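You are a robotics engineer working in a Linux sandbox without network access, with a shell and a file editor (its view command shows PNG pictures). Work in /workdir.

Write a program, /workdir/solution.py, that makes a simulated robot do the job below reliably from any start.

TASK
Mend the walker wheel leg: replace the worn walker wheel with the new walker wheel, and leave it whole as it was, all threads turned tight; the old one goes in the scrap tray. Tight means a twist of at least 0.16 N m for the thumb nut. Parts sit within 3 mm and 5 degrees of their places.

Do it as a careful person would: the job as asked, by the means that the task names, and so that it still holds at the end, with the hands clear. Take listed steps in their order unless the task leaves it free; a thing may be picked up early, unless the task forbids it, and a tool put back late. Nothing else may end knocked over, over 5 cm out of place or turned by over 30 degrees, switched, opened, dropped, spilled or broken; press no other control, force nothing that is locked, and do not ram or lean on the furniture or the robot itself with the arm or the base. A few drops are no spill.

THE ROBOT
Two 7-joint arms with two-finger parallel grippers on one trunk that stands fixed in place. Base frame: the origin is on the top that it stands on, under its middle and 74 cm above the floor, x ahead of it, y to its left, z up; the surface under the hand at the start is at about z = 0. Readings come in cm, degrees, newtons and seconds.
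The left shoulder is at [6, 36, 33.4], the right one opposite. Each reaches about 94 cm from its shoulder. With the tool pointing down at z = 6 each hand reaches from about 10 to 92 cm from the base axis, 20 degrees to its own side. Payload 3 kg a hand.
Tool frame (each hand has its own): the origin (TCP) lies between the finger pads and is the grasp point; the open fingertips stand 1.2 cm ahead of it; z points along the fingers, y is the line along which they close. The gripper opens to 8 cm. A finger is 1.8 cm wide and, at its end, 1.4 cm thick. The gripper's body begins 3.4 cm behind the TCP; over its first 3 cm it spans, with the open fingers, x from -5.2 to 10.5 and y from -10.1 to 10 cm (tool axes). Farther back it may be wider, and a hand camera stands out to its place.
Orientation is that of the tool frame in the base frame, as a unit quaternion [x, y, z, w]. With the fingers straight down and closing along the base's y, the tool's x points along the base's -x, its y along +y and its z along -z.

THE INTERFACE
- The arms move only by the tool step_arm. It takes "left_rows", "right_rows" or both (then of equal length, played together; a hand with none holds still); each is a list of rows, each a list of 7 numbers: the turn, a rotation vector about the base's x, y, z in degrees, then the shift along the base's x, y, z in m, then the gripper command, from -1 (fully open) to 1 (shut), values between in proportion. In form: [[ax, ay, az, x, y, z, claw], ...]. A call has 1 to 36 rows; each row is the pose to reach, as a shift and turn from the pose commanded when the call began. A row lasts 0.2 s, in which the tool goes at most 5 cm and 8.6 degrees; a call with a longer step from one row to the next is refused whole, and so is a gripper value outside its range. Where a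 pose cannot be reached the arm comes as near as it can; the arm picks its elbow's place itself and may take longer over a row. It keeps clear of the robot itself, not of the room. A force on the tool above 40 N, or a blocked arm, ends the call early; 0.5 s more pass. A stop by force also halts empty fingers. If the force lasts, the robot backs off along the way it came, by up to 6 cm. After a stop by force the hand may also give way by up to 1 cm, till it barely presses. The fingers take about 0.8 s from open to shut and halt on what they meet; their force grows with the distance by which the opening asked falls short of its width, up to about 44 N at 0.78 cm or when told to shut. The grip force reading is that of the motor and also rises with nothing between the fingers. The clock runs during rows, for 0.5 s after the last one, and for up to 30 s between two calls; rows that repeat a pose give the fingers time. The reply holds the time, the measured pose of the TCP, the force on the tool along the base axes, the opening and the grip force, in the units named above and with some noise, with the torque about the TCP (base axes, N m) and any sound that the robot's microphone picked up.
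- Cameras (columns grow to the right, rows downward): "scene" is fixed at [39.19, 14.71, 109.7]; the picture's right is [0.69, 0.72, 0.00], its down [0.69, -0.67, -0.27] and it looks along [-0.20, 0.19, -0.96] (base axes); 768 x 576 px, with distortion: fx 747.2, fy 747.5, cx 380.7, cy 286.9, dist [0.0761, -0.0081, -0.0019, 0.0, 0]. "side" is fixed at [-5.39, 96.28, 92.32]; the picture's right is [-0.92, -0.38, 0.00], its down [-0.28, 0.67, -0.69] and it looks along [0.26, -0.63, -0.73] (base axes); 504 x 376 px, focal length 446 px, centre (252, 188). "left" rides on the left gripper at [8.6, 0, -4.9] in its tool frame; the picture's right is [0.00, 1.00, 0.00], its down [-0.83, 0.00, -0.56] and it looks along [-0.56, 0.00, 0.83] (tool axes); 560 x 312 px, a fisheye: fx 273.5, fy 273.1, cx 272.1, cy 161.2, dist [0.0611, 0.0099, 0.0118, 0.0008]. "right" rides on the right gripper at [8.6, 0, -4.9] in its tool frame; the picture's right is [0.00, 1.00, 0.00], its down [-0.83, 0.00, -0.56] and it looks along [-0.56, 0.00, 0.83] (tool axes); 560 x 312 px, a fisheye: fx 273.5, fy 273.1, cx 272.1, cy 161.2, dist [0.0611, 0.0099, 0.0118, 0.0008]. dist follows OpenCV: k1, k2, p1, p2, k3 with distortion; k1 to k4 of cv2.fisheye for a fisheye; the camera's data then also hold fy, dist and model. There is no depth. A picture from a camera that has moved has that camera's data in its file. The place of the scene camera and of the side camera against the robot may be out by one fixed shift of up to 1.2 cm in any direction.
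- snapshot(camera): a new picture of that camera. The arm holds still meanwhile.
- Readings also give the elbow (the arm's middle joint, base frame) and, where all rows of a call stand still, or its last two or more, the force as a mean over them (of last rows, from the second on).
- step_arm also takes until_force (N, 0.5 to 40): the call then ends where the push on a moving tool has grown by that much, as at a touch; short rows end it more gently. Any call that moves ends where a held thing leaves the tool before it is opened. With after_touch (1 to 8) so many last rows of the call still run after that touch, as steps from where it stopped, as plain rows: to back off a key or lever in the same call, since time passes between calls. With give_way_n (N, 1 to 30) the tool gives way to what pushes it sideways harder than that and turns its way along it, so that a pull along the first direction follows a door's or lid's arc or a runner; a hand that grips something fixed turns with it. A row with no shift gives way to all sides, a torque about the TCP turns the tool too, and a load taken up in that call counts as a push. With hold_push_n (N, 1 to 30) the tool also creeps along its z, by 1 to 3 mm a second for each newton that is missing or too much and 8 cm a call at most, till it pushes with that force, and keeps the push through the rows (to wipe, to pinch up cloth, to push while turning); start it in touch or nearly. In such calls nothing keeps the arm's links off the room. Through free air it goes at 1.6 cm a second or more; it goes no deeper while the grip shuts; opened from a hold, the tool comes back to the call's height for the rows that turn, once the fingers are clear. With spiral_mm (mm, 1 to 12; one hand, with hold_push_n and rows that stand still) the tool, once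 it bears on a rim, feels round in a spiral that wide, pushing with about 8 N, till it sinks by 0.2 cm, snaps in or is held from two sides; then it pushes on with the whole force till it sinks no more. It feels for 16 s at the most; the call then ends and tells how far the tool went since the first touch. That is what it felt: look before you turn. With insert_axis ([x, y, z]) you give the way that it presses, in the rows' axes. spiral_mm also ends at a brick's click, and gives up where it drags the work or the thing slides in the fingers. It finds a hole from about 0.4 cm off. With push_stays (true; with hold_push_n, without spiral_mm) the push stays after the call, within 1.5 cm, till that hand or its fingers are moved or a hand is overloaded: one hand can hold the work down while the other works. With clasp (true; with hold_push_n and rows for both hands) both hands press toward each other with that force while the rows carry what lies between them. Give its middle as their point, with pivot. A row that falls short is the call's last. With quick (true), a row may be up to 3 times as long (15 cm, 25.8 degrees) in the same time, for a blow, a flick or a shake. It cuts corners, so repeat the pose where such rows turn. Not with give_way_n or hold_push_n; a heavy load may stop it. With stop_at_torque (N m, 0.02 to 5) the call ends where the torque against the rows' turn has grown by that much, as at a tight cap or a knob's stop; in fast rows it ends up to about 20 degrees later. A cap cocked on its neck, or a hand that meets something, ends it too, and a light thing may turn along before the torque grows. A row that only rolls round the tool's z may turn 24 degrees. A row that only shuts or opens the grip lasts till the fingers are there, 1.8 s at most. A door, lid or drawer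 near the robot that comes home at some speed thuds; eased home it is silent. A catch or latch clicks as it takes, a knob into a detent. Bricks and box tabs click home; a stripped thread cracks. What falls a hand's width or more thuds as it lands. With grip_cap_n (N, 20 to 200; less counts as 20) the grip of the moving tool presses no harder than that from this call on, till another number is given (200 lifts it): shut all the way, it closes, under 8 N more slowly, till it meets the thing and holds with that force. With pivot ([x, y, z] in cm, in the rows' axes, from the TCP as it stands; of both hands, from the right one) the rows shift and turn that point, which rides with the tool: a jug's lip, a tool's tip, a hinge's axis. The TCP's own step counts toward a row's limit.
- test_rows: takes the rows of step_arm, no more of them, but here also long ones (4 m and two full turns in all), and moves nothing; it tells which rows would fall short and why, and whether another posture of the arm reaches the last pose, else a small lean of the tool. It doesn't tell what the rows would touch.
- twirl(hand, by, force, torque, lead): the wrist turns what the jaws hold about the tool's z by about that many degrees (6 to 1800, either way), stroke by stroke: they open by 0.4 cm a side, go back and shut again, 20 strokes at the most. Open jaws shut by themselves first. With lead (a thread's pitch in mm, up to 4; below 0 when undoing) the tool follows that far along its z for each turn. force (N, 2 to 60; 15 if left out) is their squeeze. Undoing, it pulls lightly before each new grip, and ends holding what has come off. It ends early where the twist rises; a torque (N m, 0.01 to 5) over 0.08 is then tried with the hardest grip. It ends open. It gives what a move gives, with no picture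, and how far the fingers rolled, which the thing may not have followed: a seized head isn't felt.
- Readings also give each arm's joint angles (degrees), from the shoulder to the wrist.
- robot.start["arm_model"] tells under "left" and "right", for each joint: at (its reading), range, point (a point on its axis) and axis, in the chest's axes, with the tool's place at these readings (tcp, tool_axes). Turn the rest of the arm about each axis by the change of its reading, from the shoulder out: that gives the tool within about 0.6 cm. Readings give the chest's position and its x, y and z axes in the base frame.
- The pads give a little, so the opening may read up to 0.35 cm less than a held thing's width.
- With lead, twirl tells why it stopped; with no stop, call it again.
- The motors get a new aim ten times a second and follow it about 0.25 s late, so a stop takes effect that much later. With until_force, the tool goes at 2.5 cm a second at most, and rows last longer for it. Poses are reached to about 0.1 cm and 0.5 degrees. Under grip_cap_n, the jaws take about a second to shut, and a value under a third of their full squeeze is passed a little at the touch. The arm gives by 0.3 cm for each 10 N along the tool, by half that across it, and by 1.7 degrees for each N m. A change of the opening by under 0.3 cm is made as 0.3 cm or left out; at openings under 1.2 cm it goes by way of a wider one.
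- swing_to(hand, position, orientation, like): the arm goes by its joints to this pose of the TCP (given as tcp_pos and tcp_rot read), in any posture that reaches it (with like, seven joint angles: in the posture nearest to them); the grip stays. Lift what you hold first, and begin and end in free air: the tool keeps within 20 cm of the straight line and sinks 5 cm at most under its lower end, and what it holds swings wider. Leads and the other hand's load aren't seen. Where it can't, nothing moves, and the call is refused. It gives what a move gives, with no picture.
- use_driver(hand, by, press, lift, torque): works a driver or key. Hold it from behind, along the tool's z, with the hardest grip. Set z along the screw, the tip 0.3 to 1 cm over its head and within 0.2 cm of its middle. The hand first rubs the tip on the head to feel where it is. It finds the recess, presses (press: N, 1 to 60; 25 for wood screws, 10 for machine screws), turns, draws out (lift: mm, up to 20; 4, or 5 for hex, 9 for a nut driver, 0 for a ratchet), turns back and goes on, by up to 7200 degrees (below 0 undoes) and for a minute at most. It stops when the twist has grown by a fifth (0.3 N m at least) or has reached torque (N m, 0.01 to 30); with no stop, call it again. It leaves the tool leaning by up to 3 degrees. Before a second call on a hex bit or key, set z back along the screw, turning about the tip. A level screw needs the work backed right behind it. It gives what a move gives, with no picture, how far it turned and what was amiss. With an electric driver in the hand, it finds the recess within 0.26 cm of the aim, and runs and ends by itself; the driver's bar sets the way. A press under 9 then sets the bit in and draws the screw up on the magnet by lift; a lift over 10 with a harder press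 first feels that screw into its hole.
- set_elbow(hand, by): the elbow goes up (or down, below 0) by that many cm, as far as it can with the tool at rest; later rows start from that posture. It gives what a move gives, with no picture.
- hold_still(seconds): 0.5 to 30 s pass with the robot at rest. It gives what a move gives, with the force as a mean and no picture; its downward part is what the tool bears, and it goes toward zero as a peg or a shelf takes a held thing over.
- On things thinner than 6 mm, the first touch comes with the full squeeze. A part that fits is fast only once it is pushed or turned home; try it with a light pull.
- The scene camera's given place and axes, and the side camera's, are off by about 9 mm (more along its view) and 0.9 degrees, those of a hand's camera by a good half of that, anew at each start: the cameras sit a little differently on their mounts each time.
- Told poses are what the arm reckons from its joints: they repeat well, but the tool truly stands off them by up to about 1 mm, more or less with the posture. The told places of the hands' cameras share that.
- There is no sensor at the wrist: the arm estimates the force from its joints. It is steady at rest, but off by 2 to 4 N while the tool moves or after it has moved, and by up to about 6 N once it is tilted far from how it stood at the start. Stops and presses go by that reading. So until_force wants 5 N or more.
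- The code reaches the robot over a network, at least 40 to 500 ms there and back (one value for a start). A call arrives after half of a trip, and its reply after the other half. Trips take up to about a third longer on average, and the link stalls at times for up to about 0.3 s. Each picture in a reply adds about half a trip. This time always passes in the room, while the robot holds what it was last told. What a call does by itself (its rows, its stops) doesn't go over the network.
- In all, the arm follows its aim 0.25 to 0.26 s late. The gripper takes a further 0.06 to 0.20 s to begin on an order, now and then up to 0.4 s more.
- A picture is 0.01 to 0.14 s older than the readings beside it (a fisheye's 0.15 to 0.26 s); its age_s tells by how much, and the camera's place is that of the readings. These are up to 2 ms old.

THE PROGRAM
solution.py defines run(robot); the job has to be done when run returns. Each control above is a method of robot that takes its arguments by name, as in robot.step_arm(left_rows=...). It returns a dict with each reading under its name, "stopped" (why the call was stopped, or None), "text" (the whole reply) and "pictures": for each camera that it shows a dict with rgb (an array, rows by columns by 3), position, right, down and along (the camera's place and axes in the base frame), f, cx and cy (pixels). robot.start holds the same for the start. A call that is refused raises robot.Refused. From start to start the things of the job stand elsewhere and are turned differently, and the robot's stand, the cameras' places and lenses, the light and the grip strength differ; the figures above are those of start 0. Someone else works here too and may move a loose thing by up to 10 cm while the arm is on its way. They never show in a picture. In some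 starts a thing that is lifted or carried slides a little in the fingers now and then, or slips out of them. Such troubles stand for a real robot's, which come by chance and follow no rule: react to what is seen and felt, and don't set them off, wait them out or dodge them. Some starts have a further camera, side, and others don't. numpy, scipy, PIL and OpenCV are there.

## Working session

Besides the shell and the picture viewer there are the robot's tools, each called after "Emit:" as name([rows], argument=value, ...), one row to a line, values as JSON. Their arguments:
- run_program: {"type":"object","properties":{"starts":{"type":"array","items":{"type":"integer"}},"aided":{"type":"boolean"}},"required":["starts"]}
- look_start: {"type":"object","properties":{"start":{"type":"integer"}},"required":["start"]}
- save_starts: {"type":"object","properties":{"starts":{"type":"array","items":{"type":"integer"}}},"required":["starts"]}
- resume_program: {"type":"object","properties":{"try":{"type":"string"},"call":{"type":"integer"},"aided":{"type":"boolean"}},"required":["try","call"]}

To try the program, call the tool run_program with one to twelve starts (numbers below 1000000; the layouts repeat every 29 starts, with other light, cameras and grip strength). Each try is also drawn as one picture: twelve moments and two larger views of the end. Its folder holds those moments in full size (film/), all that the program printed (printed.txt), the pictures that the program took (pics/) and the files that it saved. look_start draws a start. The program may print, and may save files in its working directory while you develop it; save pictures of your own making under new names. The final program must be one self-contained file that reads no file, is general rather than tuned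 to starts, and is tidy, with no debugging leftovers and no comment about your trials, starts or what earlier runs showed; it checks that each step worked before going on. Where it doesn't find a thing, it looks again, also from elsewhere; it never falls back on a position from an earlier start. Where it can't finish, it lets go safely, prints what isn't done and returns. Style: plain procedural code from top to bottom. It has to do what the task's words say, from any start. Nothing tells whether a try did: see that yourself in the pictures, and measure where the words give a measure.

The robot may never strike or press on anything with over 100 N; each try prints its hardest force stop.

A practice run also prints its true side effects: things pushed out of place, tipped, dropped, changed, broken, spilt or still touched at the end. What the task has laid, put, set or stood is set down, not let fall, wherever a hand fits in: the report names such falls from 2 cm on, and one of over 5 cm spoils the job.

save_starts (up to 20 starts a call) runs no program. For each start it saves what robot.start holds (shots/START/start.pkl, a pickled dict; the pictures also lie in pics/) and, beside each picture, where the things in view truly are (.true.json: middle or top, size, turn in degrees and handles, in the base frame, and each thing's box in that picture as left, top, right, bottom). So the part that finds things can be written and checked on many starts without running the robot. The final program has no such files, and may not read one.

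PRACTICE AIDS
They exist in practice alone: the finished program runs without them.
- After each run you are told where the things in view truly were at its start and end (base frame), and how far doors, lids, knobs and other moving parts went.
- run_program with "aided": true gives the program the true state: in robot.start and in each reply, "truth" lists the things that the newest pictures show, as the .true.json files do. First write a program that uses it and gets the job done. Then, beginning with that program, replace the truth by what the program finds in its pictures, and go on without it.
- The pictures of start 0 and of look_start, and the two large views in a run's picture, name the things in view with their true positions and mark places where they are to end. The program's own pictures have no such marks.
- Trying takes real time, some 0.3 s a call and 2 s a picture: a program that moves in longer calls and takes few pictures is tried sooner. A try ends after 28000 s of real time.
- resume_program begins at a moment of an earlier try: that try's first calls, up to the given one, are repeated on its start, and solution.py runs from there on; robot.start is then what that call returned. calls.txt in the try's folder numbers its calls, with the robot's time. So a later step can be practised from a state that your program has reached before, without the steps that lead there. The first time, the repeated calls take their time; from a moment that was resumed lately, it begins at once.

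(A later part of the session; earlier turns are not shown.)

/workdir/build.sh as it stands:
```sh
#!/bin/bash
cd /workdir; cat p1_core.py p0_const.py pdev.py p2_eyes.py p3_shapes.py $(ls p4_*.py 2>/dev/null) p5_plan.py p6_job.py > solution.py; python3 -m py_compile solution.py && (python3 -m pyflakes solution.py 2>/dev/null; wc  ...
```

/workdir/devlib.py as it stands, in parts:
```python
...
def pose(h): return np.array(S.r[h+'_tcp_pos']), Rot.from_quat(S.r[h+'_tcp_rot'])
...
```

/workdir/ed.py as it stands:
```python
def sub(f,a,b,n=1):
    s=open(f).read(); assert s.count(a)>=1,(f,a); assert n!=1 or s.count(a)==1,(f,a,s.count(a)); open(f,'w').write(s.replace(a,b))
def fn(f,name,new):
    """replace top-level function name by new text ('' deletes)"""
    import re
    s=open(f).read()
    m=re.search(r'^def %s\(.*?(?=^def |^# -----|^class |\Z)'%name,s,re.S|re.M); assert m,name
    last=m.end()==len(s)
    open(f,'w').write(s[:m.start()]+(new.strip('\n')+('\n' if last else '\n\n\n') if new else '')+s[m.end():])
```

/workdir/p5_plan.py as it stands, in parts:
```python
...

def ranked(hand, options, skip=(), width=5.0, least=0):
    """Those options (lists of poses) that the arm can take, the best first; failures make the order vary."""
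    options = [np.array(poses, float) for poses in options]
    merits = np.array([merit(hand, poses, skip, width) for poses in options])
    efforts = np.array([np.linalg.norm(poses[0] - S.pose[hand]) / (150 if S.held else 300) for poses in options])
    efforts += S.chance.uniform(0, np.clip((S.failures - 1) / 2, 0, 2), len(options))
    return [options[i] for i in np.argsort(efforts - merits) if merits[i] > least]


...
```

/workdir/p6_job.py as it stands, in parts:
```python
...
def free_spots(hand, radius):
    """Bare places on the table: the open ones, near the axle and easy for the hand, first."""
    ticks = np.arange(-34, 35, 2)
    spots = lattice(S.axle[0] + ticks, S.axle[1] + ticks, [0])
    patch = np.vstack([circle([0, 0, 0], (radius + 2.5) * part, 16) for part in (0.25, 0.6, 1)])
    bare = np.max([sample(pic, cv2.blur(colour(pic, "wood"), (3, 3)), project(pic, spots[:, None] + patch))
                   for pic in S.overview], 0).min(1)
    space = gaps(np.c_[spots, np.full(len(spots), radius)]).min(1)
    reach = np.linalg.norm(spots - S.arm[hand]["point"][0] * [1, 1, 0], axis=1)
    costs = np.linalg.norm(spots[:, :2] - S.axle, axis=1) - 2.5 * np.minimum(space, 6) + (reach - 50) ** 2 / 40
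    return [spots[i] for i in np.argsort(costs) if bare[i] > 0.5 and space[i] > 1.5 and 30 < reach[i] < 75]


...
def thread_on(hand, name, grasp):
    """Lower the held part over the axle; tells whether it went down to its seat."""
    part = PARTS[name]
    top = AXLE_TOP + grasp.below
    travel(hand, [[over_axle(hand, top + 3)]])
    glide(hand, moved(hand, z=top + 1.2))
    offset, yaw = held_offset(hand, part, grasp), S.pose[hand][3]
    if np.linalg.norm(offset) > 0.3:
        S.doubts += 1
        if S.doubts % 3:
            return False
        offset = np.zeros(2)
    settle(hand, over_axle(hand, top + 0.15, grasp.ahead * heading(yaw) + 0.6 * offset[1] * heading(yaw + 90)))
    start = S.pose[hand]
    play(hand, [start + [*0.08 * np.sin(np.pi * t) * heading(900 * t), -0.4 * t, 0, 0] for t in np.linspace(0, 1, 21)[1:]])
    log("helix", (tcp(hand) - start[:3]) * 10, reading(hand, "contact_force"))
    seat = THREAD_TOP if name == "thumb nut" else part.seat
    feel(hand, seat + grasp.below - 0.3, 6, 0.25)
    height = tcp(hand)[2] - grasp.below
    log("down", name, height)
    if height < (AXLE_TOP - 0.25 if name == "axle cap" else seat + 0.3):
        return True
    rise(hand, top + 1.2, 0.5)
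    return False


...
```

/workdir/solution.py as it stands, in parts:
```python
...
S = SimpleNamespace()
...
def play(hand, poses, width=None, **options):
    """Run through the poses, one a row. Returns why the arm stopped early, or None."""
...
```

View /workdir/m.png

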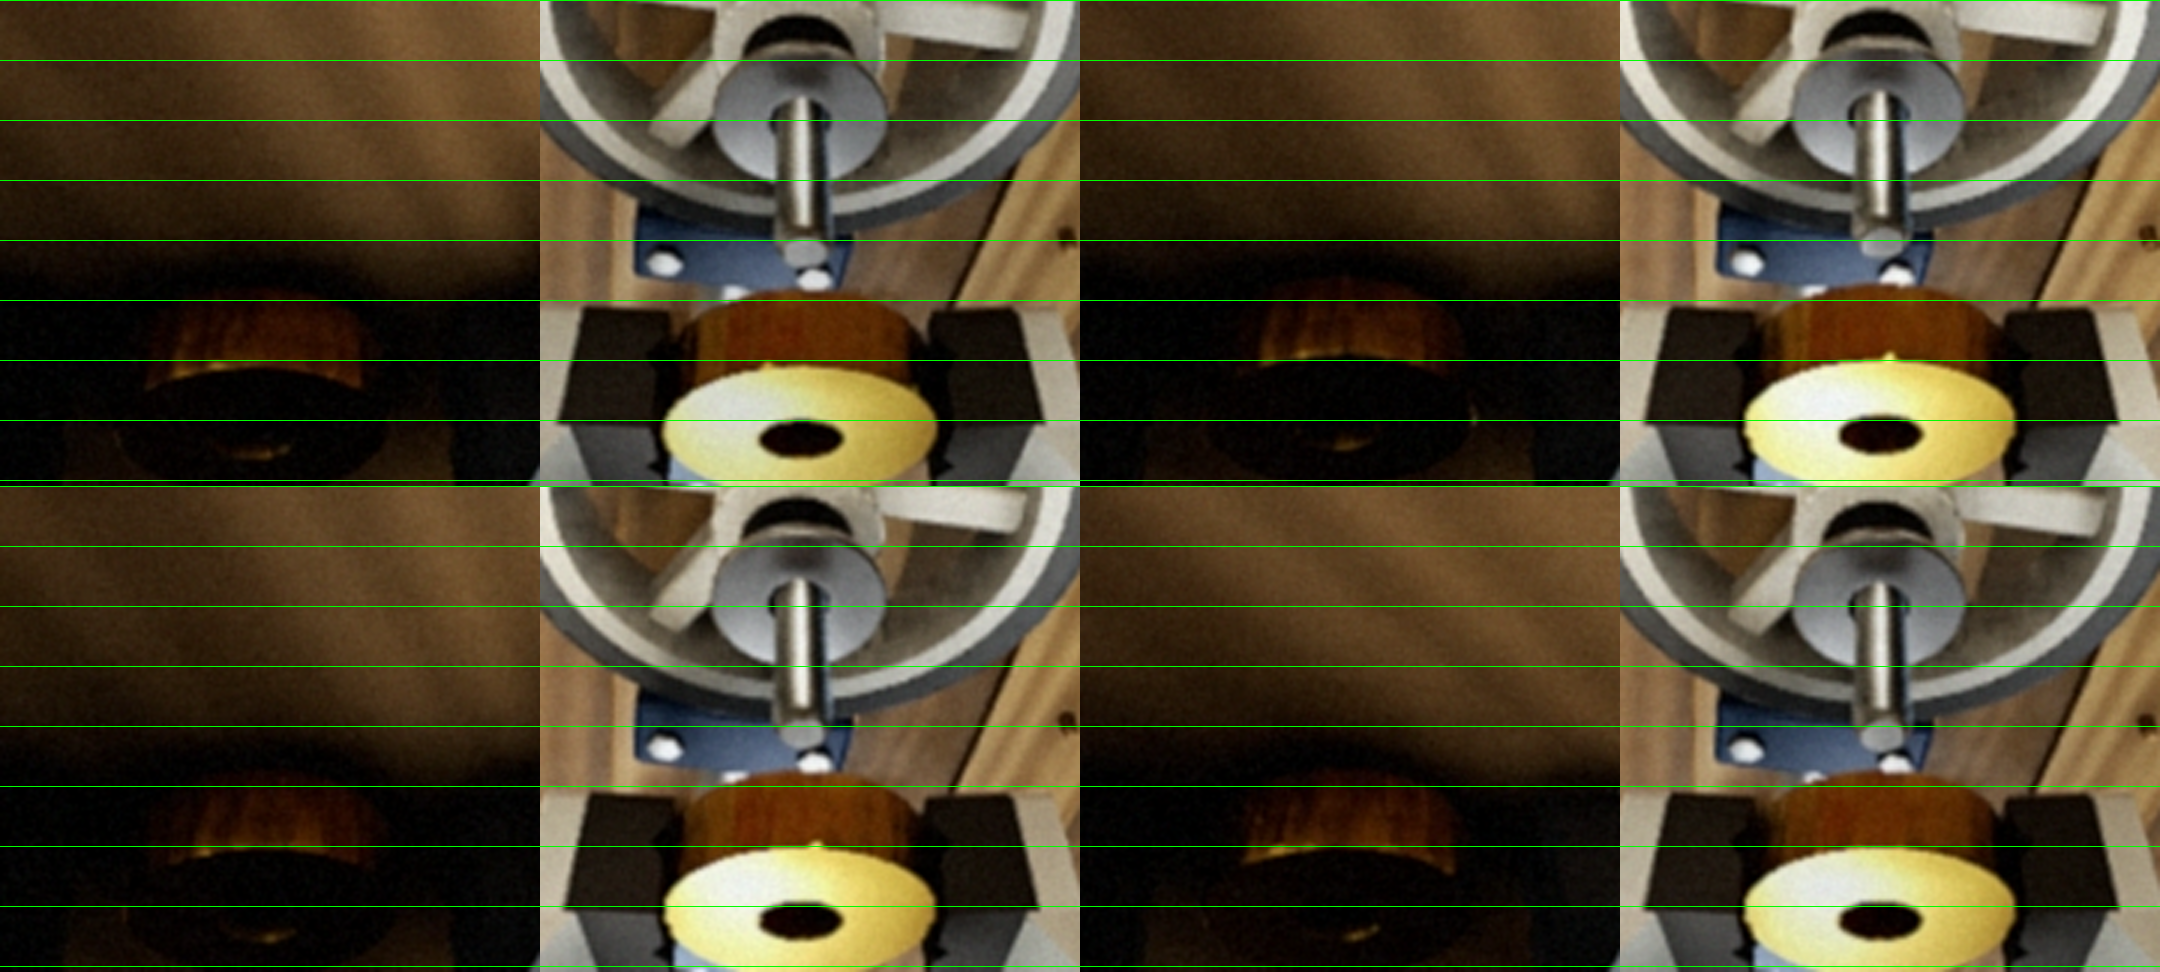

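```bash
cd /workdir && python3 - <<'EOF'
from ed import *
f='p6_job.py'
sub(f,'''+ (reach - 50) ** 2 / 40
''','''+ (reach - 50) ** 2 / 40
    costs += S.chance.uniform(0, 15 * restlessness(), len(spots))
''')
sub(f,'''    start = S.pose[hand]
    play(hand, [start + [*0.08 * np.sin''','''    start, swing = S.pose[hand], 0.08 + 0.1 * restlessness()
    play(hand, [start + [*swing * np.sin''')
f='p5_plan.py'
sub(f,'''def ranked(hand, options, skip=(), width=5.0, least=0):
    """Those options (lists of poses) that the arm can take, the best first; failures make the order vary."""''','''def restlessness():
    """How much to vary the choices, from 0 to 1: the more often a step has failed, the more."""
    return np.clip((S.failures - 1) / 4, 0, 1)


def ranked(hand, options, skip=(), width=5.0, least=0):
    """Those options (lists of poses) that the arm can take, the best first."""''')
sub(f,"np.clip((S.failures - 1) / 2, 0, 2), len","2 * restlessness(), len")
EOF
sed -i 's/restlessness/variety/g' p5_plan.py p6_job.py && ./build.sh && grep -n variety solution.py
```

```text
1671 solution.py
685:def variety():
695:    efforts += S.chance.uniform(0, 2 * variety(), len(options))
1041:    costs += S.chance.uniform(0, 15 * variety(), len(spots))
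1350:    start, swing = S.pose[hand], 0.08 + 0.1 * variety()
```

Emit:
run_program(starts=[234,235,236,237,238,239,240,241,242,243,244,245])

```text
start 234: the program ran to its end; ended at 734 s after 365 calls; force stops 0; side effects: none; picture: runs/055_start234/film.png
truly, at the start (base frame, cm): new walker wheel middle [24.0, 8.3, 1.7], turned -161.0 degrees; spacer bush middle [36.0, 14.0, 10.5], turned -90.0 degrees; axle washer middle [36.0, 14.0, 11.3], turned -90.0 degrees; thumb nut middle [36.0, 14.0, 12.2], turned -90.0 degrees; axle cap middle [36.0, 14.0, 14.1], turned -90.0 degrees; worn walker wheel middle [36.0, 14.0, 8.1], turned -90.0 degrees; scrap top [38.2, -12.6, 0.4], turned -109.0 degrees; wheel leaflet middle [56.3, 25.7, 13.3], turned -96.0 degrees; scrap tray middle [38.2, -12.6, 1.8], turned -109.0 degrees; peg board middle [23.5, 30.0, 0.9], turned -90.0 degrees
truly, at the end (base frame, cm): new walker wheel middle [36.0, 14.0, 8.1], turned -160.0 degrees; spacer bush middle [36.0, 14.0, 10.5], turned -92.0 degrees; axle washer middle [36.0, 14.1, 11.3], turned 49.0 degrees; thumb nut middle [36.0, 14.0, 12.2], turned 167.0 degrees; axle cap middle [36.0, 14.0, 14.1], turned -90.0 degrees; worn walker wheel middle [38.2, -12.6, 2.1], turned -93.0 degrees; scrap top [38.3, -12.6, 0.4], turned -109.0 degrees; wheel leaflet middle [56.3, 25.7, 13.3], turned -96.0 degrees; peg board middle [23.5, 30.0, 0.9], turned -90.0 degrees; scrap tray middle [38.3, -12.6, 1.8], turned -109.0 degrees
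Done.

start 235: the program ran to its end; ended at 568 s after 338 calls; force stops 0; side effects: none; picture: runs/055_start235/film.png
truly, at the start (base frame, cm): new walker wheel middle [3.6, 17.5, 1.7], turned 146.0 degrees; spacer bush middle [31.0, 19.0, 10.5], turned -90.0 degrees; axle washer middle [31.0, 19.0, 11.3], turned -90.0 degrees; thumb nut middle [31.0, 19.0, 12.2], turned -90.0 degrees; axle cap middle [31.0, 19.0, 14.1], turned -90.0 degrees; worn walker wheel middle [31.0, 19.0, 8.1], turned -90.0 degrees; scrap top [35.1, -1.8, 0.4], turned -107.0 degrees; tablet stand middle [73.1, 56.7, 54.5], turned 85.0 degrees; wheel leaflet middle [53.5, 33.1, 13.3], turned -93.0 degrees; scrap tray middle [35.1, -1.8, 1.8], turned -107.0 degrees; tablet computer middle [74.8, 56.6, 57.1], turned 85.0 degrees
truly, at the end (base frame, cm): new walker wheel middle [30.9, 19.0, 8.1], turned 89.0 degrees; spacer bush middle [31.0, 19.0, 10.5], turned -93.0 degrees; axle washer middle [31.0, 18.9, 11.3], turned -92.0 degrees; thumb nut middle [31.0, 19.0, 12.2], turned 38.0 degrees; axle cap middle [31.0, 19.0, 14.1], turned -91.0 degrees; worn walker wheel middle [35.0, -1.8, 2.1], turned -77.0 degrees; scrap top [35.1, -1.8, 0.4], turned -107.0 degrees; wheel leaflet middle [53.5, 33.1, 13.3], turned -93.0 degrees; peg board middle [18.5, 35.0, 0.9], turned -90.0 degrees; scrap tray middle [35.1, -1.8, 1.8], turned -107.0 degrees; tablet stand middle [73.1, 56.7, 54.5], turned 85.0 degrees; tablet computer middle [74.8, 56.6, 57.1], turned 85.0 degrees
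Done.

start 236: the program ran to its end; ended at 708 s after 339 calls; force stops 1, the hardest at 40 N; side effects: none; picture: runs/055_start236/film.png
truly, at the start (base frame, cm): new walker wheel middle [16.3, -5.3, 1.7], turned -31.0 degrees; spacer bush middle [36.0, 14.0, 10.5], turned -90.0 degrees; axle washer middle [36.0, 14.0, 11.3], turned -90.0 degrees; thumb nut middle [36.0, 14.0, 12.2], turned -90.0 degrees; axle cap middle [36.0, 14.0, 14.1], turned -90.0 degrees; worn walker wheel middle [36.0, 14.0, 8.1], turned -90.0 degrees; scrap top [37.8, -2.9, 0.4], turned 102.0 degrees; wheel leaflet middle [59.6, 24.7, 13.3], turned -90.0 degrees; scrap tray middle [37.8, -2.9, 1.8], turned 102.0 degrees
truly, at the end (base frame, cm): new walker wheel middle [36.0, 13.9, 8.1], turned -34.0 degrees; spacer bush middle [36.1, 14.0, 10.5], turned -166.0 degrees; axle washer middle [36.1, 14.0, 11.3], turned 82.0 degrees; thumb nut middle [36.0, 14.0, 12.2], turned -112.0 degrees; axle cap middle [36.0, 14.0, 14.1], turned -59.0 degrees; worn walker wheel middle [38.0, -3.1, 2.1], turned -113.0 degrees; scrap top [37.8, -2.9, 0.4], turned 102.0 degrees; scrap tray middle [37.8, -2.9, 1.8], turned 102.0 degrees; wheel leaflet middle [59.6, 24.7, 13.3], turned -90.0 degrees; peg board middle [23.5, 30.0, 0.9], turned -90.0 degrees
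Done.

start 237: the program ran to its end; ended at 634 s after 368 calls; force stops 0; side effects: none; picture: runs/055_start237/film.png
truly, at the start (base frame, cm): new walker wheel middle [20.4, -20.2, 1.7], turned -116.0 degrees; spacer bush middle [36.0, 4.0, 10.5], turned -90.0 degrees; axle washer middle [36.0, 4.0, 11.3], turned -90.0 degrees; thumb nut middle [36.0, 4.0, 12.2], turned -90.0 degrees; axle cap middle [36.0, 4.0, 14.1], turned -90.0 degrees; worn walker wheel middle [36.0, 4.0, 8.1], turned -90.0 degrees; scrap top [45.2, -15.3, 0.4], turned -65.0 degrees; wheel leaflet middle [57.8, 21.7, 13.3], turned -80.0 degrees; knurled knob middle [41.0, -41.0, 1.0], turned -90.0 degrees; scrap tray middle [45.2, -15.3, 1.8], turned -65.0 degrees
truly, at the end (base frame, cm): new walker wheel middle [36.0, 3.9, 8.1], turned -119.0 degrees; thumb nut middle [36.0, 4.0, 12.2], turned -83.0 degrees; axle cap middle [36.0, 4.0, 14.1], turned -74.0 degrees; worn walker wheel middle [45.2, -15.2, 2.1], turned -85.0 degrees; scrap top [45.2, -15.3, 0.4], turned -65.0 degrees; wheel leaflet middle [57.8, 21.7, 13.3], turned -80.0 degrees; peg board middle [23.5, 20.0, 0.9], turned -90.0 degrees; scrap tray middle [45.2, -15.3, 1.8], turned -65.0 degrees
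Done.

start 238: the program ran to its end; ended at 670 s after 371 calls; force stops 0; side effects: none; picture: runs/055_start238/film.png
truly, at the start (base frame, cm): new walker wheel middle [8.2, -18.1, 1.7], turned -55.0 degrees; spacer bush middle [36.0, -6.0, 10.5], turned -90.0 degrees; axle washer middle [36.0, -6.0, 11.3], turned -90.0 degrees; thumb nut middle [36.0, -6.0, 12.2], turned -90.0 degrees; axle cap middle [36.0, -6.0, 14.1], turned -90.0 degrees; worn walker wheel middle [36.0, -6.0, 8.1], turned -90.0 degrees; scrap top [52.4, -27.3, 0.4], turned -94.0 degrees; wheel leaflet middle [55.4, 4.5, 13.3], turned -89.0 degrees; scrap tray middle [52.4, -27.3, 1.8], turned -94.0 degrees; knurled knob middle [41.0, -51.0, 1.0], turned -90.0 degrees
truly, at the end (base frame, cm): new walker wheel middle [36.0, -6.0, 8.1], turned -48.0 degrees; spacer bush middle [36.0, -5.9, 10.5], turned -89.0 degrees; axle washer middle [36.0, -5.9, 11.3], turned -90.0 degrees; thumb nut middle [36.0, -6.0, 12.2], turned 125.0 degrees; axle cap middle [36.0, -6.0, 14.1], turned 72.0 degrees; worn walker wheel middle [52.4, -27.3, 2.1], turned -94.0 degrees; scrap top [52.4, -27.3, 0.4], turned -94.0 degrees; wheel leaflet middle [55.4, 4.5, 13.3], turned -89.0 degrees; peg board middle [23.5, 10.0, 0.9], turned -90.0 degrees; scrap tray middle [52.4, -27.3, 1.8], turned -94.0 degrees
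Done.

start 239: the program ran to its end; ended at 929 s after 477 calls; force stops 0; side effects: none; picture: runs/055_start239/film.png
truly, at the start (base frame, cm): new walker wheel middle [15.7, -10.7, 1.7], turned -174.0 degrees; spacer bush middle [36.0, 4.0, 10.5], turned -90.0 degrees; axle washer middle [36.0, 4.0, 11.3], turned -90.0 degrees; thumb nut middle [36.0, 4.0, 12.2], turned -90.0 degrees; axle cap middle [36.0, 4.0, 14.1], turned -90.0 degrees; worn walker wheel middle [36.0, 4.0, 8.1], turned -90.0 degrees; scrap top [40.8, -18.0, 0.4], turned -75.0 degrees; wheel leaflet middle [61.3, 26.4, 13.3], turned -91.0 degrees; tablet stand middle [78.1, 41.7, 54.5], turned 85.0 degrees; scrap tray middle [40.8, -18.0, 1.8], turned -75.0 degrees; tablet computer middle [79.8, 41.6, 57.1], turned 85.0 degrees; knurled knob middle [41.0, -41.0, 1.0], turned -90.0 degrees
truly, at the end (base frame, cm): new walker wheel middle [36.0, 4.0, 8.1], turned -168.0 degrees; spacer bush middle [36.0, 4.1, 10.5], turned -66.0 degrees; axle washer middle [36.0, 4.1, 11.3], turned -74.0 degrees; thumb nut middle [36.0, 4.0, 12.2], turned -169.0 degrees; axle cap middle [36.0, 4.0, 14.1], turned -93.0 degrees; worn walker wheel middle [40.8, -17.9, 2.1], turned -86.0 degrees; scrap top [40.8, -18.0, 0.4], turned -75.0 degrees; peg board middle [23.5, 20.0, 0.9], turned -90.0 degrees; scrap tray middle [40.8, -18.0, 1.8], turned -75.0 degrees; wheel leaflet middle [61.3, 26.4, 13.3], turned -91.0 degrees
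Done.

start 240: the program ran to its end; ended at 681 s after 383 calls; force stops 0; side effects: none; picture: runs/055_start240/film.png
truly, at the start (base frame, cm): new walker wheel middle [12.0, -13.6, 1.7], turned 27.0 degrees; spacer bush middle [36.0, 9.0, 10.5], turned -90.0 degrees; axle washer middle [36.0, 9.0, 11.3], turned -90.0 degrees; thumb nut middle [36.0, 9.0, 12.2], turned -90.0 degrees; axle cap middle [36.0, 9.0, 14.1], turned -90.0 degrees; worn walker wheel middle [36.0, 9.0, 8.1], turned -90.0 degrees; scrap top [35.7, -11.2, 0.4], turned -94.0 degrees; wheel leaflet middle [58.0, 26.6, 13.3], turned -97.0 degrees; scrap tray middle [35.7, -11.2, 1.8], turned -94.0 degrees; knurled knob middle [41.0, -36.0, 1.0], turned -90.0 degrees
truly, at the end (base frame, cm): new walker wheel middle [36.0, 9.0, 8.1], turned 28.0 degrees; spacer bush middle [36.0, 9.1, 10.5], turned -92.0 degrees; axle washer middle [36.0, 9.0, 11.3], turned 171.0 degrees; thumb nut middle [36.0, 9.0, 12.2], turned 164.0 degrees; axle cap middle [36.0, 9.0, 14.1], turned -59.0 degrees; worn walker wheel middle [35.7, -10.9, 2.1], turned -86.0 degrees; scrap top [35.7, -11.2, 0.4], turned -94.0 degrees; scrap tray middle [35.7, -11.2, 1.8], turned -94.0 degrees; wheel leaflet middle [58.0, 26.6, 13.3], turned -97.0 degrees; peg board middle [23.5, 25.0, 0.9], turned -90.0 degrees
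Done.

start 241: the program ran to its end; ended at 719 s after 431 calls; force stops 0; side effects: none; picture: runs/055_start241/film.png
truly, at the start (base frame, cm): new walker wheel middle [8.1, -17.4, 1.7], turned -132.0 degrees; spacer bush middle [31.0, -1.0, 10.5], turned -90.0 degrees; axle washer middle [31.0, -1.0, 11.3], turned -90.0 degrees; thumb nut middle [31.0, -1.0, 12.2], turned -90.0 degrees; axle cap middle [31.0, -1.0, 14.1], turned -90.0 degrees; worn walker wheel middle [31.0, -1.0, 8.1], turned -90.0 degrees; scrap top [37.2, -20.5, 0.4], turned 105.0 degrees; wheel leaflet middle [52.8, 14.7, 13.3], turned -85.0 degrees; knurled knob middle [36.0, -46.0, 1.0], turned -90.0 degrees; scrap tray middle [37.2, -20.5, 1.8], turned 105.0 degrees
truly, at the end (base frame, cm): new walker wheel middle [31.0, -1.0, 8.1], turned -129.0 degrees; spacer bush middle [31.1, -1.0, 10.5], turned -90.0 degrees; axle washer middle [31.0, -1.0, 11.3], turned 104.0 degrees; thumb nut middle [31.0, -1.0, 12.2], turned 38.0 degrees; axle cap middle [31.0, -1.0, 14.1], turned 31.0 degrees; worn walker wheel middle [37.2, -20.6, 2.1], turned -88.0 degrees; scrap top [37.2, -20.5, 0.4], turned 105.0 degrees; wheel leaflet middle [52.8, 14.7, 13.3], turned -85.0 degrees; scrap tray middle [37.2, -20.5, 1.8], turned 105.0 degrees; peg board middle [18.5, 15.0, 0.9], turned -90.0 degrees
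Done.

start 242: the program ran to its end; ended at 593 s after 357 calls; force stops 1, the hardest at 40 N; side effects: none; picture: runs/055_start242/film.png
truly, at the start (base frame, cm): new walker wheel middle [18.9, -8.2, 1.7], turned 137.0 degrees; spacer bush middle [36.0, 4.0, 10.5], turned -90.0 degrees; axle washer middle [36.0, 4.0, 11.3], turned -90.0 degrees; thumb nut middle [36.0, 4.0, 12.2], turned -90.0 degrees; axle cap middle [36.0, 4.0, 14.1], turned -90.0 degrees; worn walker wheel middle [36.0, 4.0, 8.1], turned -90.0 degrees; scrap top [46.3, -19.8, 0.4], turned -73.0 degrees; wheel leaflet middle [56.8, 13.8, 13.3], turned -89.0 degrees; scrap tray middle [46.3, -19.8, 1.8], turned -73.0 degrees; knurled knob middle [41.0, -41.0, 1.0], turned -90.0 degrees; window lid middle [33.0, -42.5, 1.2], turned -90.0 degrees; cup wheel middle [41.5, -55.5, 1.5], turned -50.0 degrees
truly, at the end (base frame, cm): new walker wheel middle [36.0, 4.1, 8.1], turned 136.0 degrees; spacer bush middle [36.0, 4.0, 10.5], turned 31.0 degrees; axle washer middle [36.1, 4.0, 11.3], turned -60.0 degrees; thumb nut middle [36.0, 4.0, 12.2], turned 45.0 degrees; axle cap middle [36.0, 4.0, 14.1], turned 75.0 degrees; worn walker wheel middle [46.3, -19.8, 2.1], turned -1.0 degrees; scrap top [46.3, -19.8, 0.4], turned -73.0 degrees; wheel leaflet middle [56.8, 13.8, 13.3], turned -89.0 degrees; peg board middle [23.5, 20.0, 0.9], turned -90.0 degrees; scrap tray middle [46.3, -19.8, 1.8], turned -73.0 degrees
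Done.

start 243: the program ran to its end; ended at 654 s after 369 calls; force stops 0; side effects: none; picture: runs/055_start243/film.png
truly, at the start (base frame, cm): new walker wheel middle [24.9, -15.5, 1.7], turned 23.0 degrees; spacer bush middle [36.0, 4.0, 10.5], turned -90.0 degrees; axle washer middle [36.0, 4.0, 11.3], turned -90.0 degrees; thumb nut middle [36.0, 4.0, 12.2], turned -90.0 degrees; axle cap middle [36.0, 4.0, 14.1], turned -90.0 degrees; worn walker wheel middle [36.0, 4.0, 8.1], turned -90.0 degrees; scrap top [51.7, -19.2, 0.4], turned -110.0 degrees; scrap tray middle [51.7, -19.2, 1.8], turned -110.0 degrees; wheel leaflet middle [59.2, 15.1, 13.3], turned -94.0 degrees; knurled knob middle [41.0, -41.0, 1.0], turned -90.0 degrees
truly, at the end (base frame, cm): new walker wheel middle [36.0, 4.1, 8.1], turned 19.0 degrees; spacer bush middle [36.1, 4.0, 10.5], turned 88.0 degrees; axle washer middle [36.1, 4.0, 11.3], turned 104.0 degrees; thumb nut middle [36.0, 4.0, 12.2], turned 171.0 degrees; axle cap middle [36.0, 4.0, 14.1], turned -73.0 degrees; worn walker wheel middle [52.0, -19.3, 2.1], turned 132.0 degrees; scrap top [51.7, -19.2, 0.4], turned -110.0 degrees; wheel leaflet middle [59.2, 15.1, 13.3], turned -94.0 degrees; peg board middle [23.5, 20.0, 0.9], turned -90.0 degrees; scrap tray middle [51.7, -19.2, 1.8], turned -110.0 degrees
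Done.

start 244: the program ran to its end; ended at 616 s after 353 calls; force stops 0; side effects: none; picture: runs/055_start244/film.png
truly, at the start (base frame, cm): new walker wheel middle [23.2, -17.4, 1.7], turned -172.0 degrees; spacer bush middle [36.0, 4.0, 10.5], turned -90.0 degrees; axle washer middle [36.0, 4.0, 11.3], turned -90.0 degrees; thumb nut middle [36.0, 4.0, 12.2], turned -90.0 degrees; axle cap middle [36.0, 4.0, 14.1], turned -90.0 degrees; worn walker wheel middle [36.0, 4.0, 8.1], turned -90.0 degrees; scrap top [56.4, -13.3, 0.4], turned -93.0 degrees; wheel leaflet middle [55.7, 21.7, 13.3], turned -94.0 degrees; knurled knob middle [41.0, -41.0, 1.0], turned -90.0 degrees; scrap tray middle [56.4, -13.3, 1.8], turned -93.0 degrees; window lid middle [33.0, -42.5, 1.2], turned -90.0 degrees
truly, at the end (base frame, cm): new walker wheel middle [36.0, 4.0, 8.1], turned -157.0 degrees; spacer bush middle [36.1, 4.0, 10.5], turned -119.0 degrees; axle washer middle [36.0, 4.1, 11.3], turned 150.0 degrees; thumb nut middle [36.0, 4.0, 12.2], turned 134.0 degrees; axle cap middle [36.0, 4.0, 14.1], turned -74.0 degrees; worn walker wheel middle [56.4, -13.4, 2.1], turned 101.0 degrees; scrap top [56.5, -13.3, 0.4], turned -93.0 degrees; wheel leaflet middle [55.7, 21.7, 13.3], turned -94.0 degrees; peg board middle [23.5, 20.0, 0.9], turned -90.0 degrees; scrap tray middle [56.5, -13.3, 1.8], turned -93.0 degrees
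Done.

start 245: the program ran to its end; ended at 736 s after 417 calls; force stops 0; side effects: none; picture: runs/055_start245/film.png
truly, at the start (base frame, cm): new walker wheel middle [22.7, -5.5, 1.7], turned -28.0 degrees; spacer bush middle [36.0, 4.0, 10.5], turned -90.0 degrees; axle washer middle [36.0, 4.0, 11.3], turned -90.0 degrees; thumb nut middle [36.0, 4.0, 12.2], turned -90.0 degrees; axle cap middle [36.0, 4.0, 14.1], turned -90.0 degrees; worn walker wheel middle [36.0, 4.0, 8.1], turned -90.0 degrees; scrap top [51.5, -20.1, 0.4], turned -127.0 degrees; wheel leaflet middle [58.7, 21.1, 13.3], turned -87.0 degrees; scrap tray middle [51.5, -20.1, 1.8], turned -127.0 degrees; peg board middle [23.5, 20.0, 0.9], turned -90.0 degrees; knurled knob middle [41.0, -41.0, 1.0], turned -90.0 degrees
truly, at the end (base frame, cm): new walker wheel middle [36.0, 4.0, 8.1], turned -26.0 degrees; spacer bush middle [36.1, 4.0, 10.5], turned -74.0 degrees; axle washer middle [36.0, 4.1, 11.3], turned -91.0 degrees; thumb nut middle [36.0, 4.0, 12.2], turned -83.0 degrees; axle cap middle [36.0, 4.0, 14.1], turned -168.0 degrees; worn walker wheel middle [51.4, -20.2, 2.1], turned -97.0 degrees; scrap top [51.5, -20.1, 0.4], turned -127.0 degrees; wheel leaflet middle [58.7, 21.1, 13.3], turned -87.0 degrees; peg board middle [23.5, 20.0, 0.9], turned -90.0 degrees; scrap tray middle [51.5, -20.1, 1.8], turned -127.0 degrees
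Done.
```

```bash
cd /workdir; cat odd.sh; ./odd.sh 055; grep -E "down (spacer|washer)" runs/055_start237/log.txt
```

```text
#!/bin/bash
# odd.sh run : the unusual lines of each log
for f in runs/$1_start*/log.txt; do grep "STOP\|TROUBLE\|SLIP\|narrow\|early\|caught\|spiral\|fetch\|None" $f | grep -v "heard: snap\|heard: pop\| swing \|TEST" | sed -e 's/(the readings are from after the stop)//; s/; the commanded pose is now the measured one//; s/"[a-z]* joints allow[^]]*\]"//; s/  */ /g' | cut -c1-${W:-170} | sed "s|^|$(echo $f | grep -o 'start[0-9]*' | cut -c6-) |"; done
235  264 narrow robot 2.43 -0.07 35.78
235  264 narrow robot 2.47 -0.03 23.48
236  440 STOP stopped in row 7 (right hand): the force on the tool passed its limit at 40 N [, 'stops so far: 1, the hardest at 40 N'] [14.03 7.82 1.23] 4.29
237  303 fit new wheel None left [ 28.44 -20.21 12.75 -230.6 34. ] [ 20.44 -20.21 3.75 -230.6 34. ]
242  374 STOP stopped in row 7 (right hand): the force on the tool passed its limit at 40 N [, 'head pan, tilt: [1.3, 66.2]', 'stops so far: 1, the hardest at 40 N'] [22.08 1
243  169 STOP stopped in row 6 (right hand): the held thing left the tool [, 'heard: thud'] [20.39 6.16 14.66] 0.0
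243  169 SLIP thumb nut [20.39 6.16 14.66]
244  294 STOP stopped in row 3 (right hand): the held thing left the tool [] [ 27.8 -17.35 10.24] 0.0
244  294 SLIP new wheel [ 27.8 -17.35 10.24]
244  305 fit new wheel None right [ 33. -17.55 12.75 49.2 34. ] [ 25. -17.55 3.75 49.2 34. ]
245  223 STOP out of reach ['right hand out of reach, approached as far as the arm can: row 5 (row 5: the arm would meet the other arm; short by 1.1 cm and 0.0 degrees)', ] [
245  274 STOP stopped in row 8 (right hand): the held thing left the tool [] [36.04 4.05 17.31] 0.0
245  274 SLIP worn wheel [36.04 4.05 17.31]
 389 down spacer 9.79
 420 down washer 11.2
```

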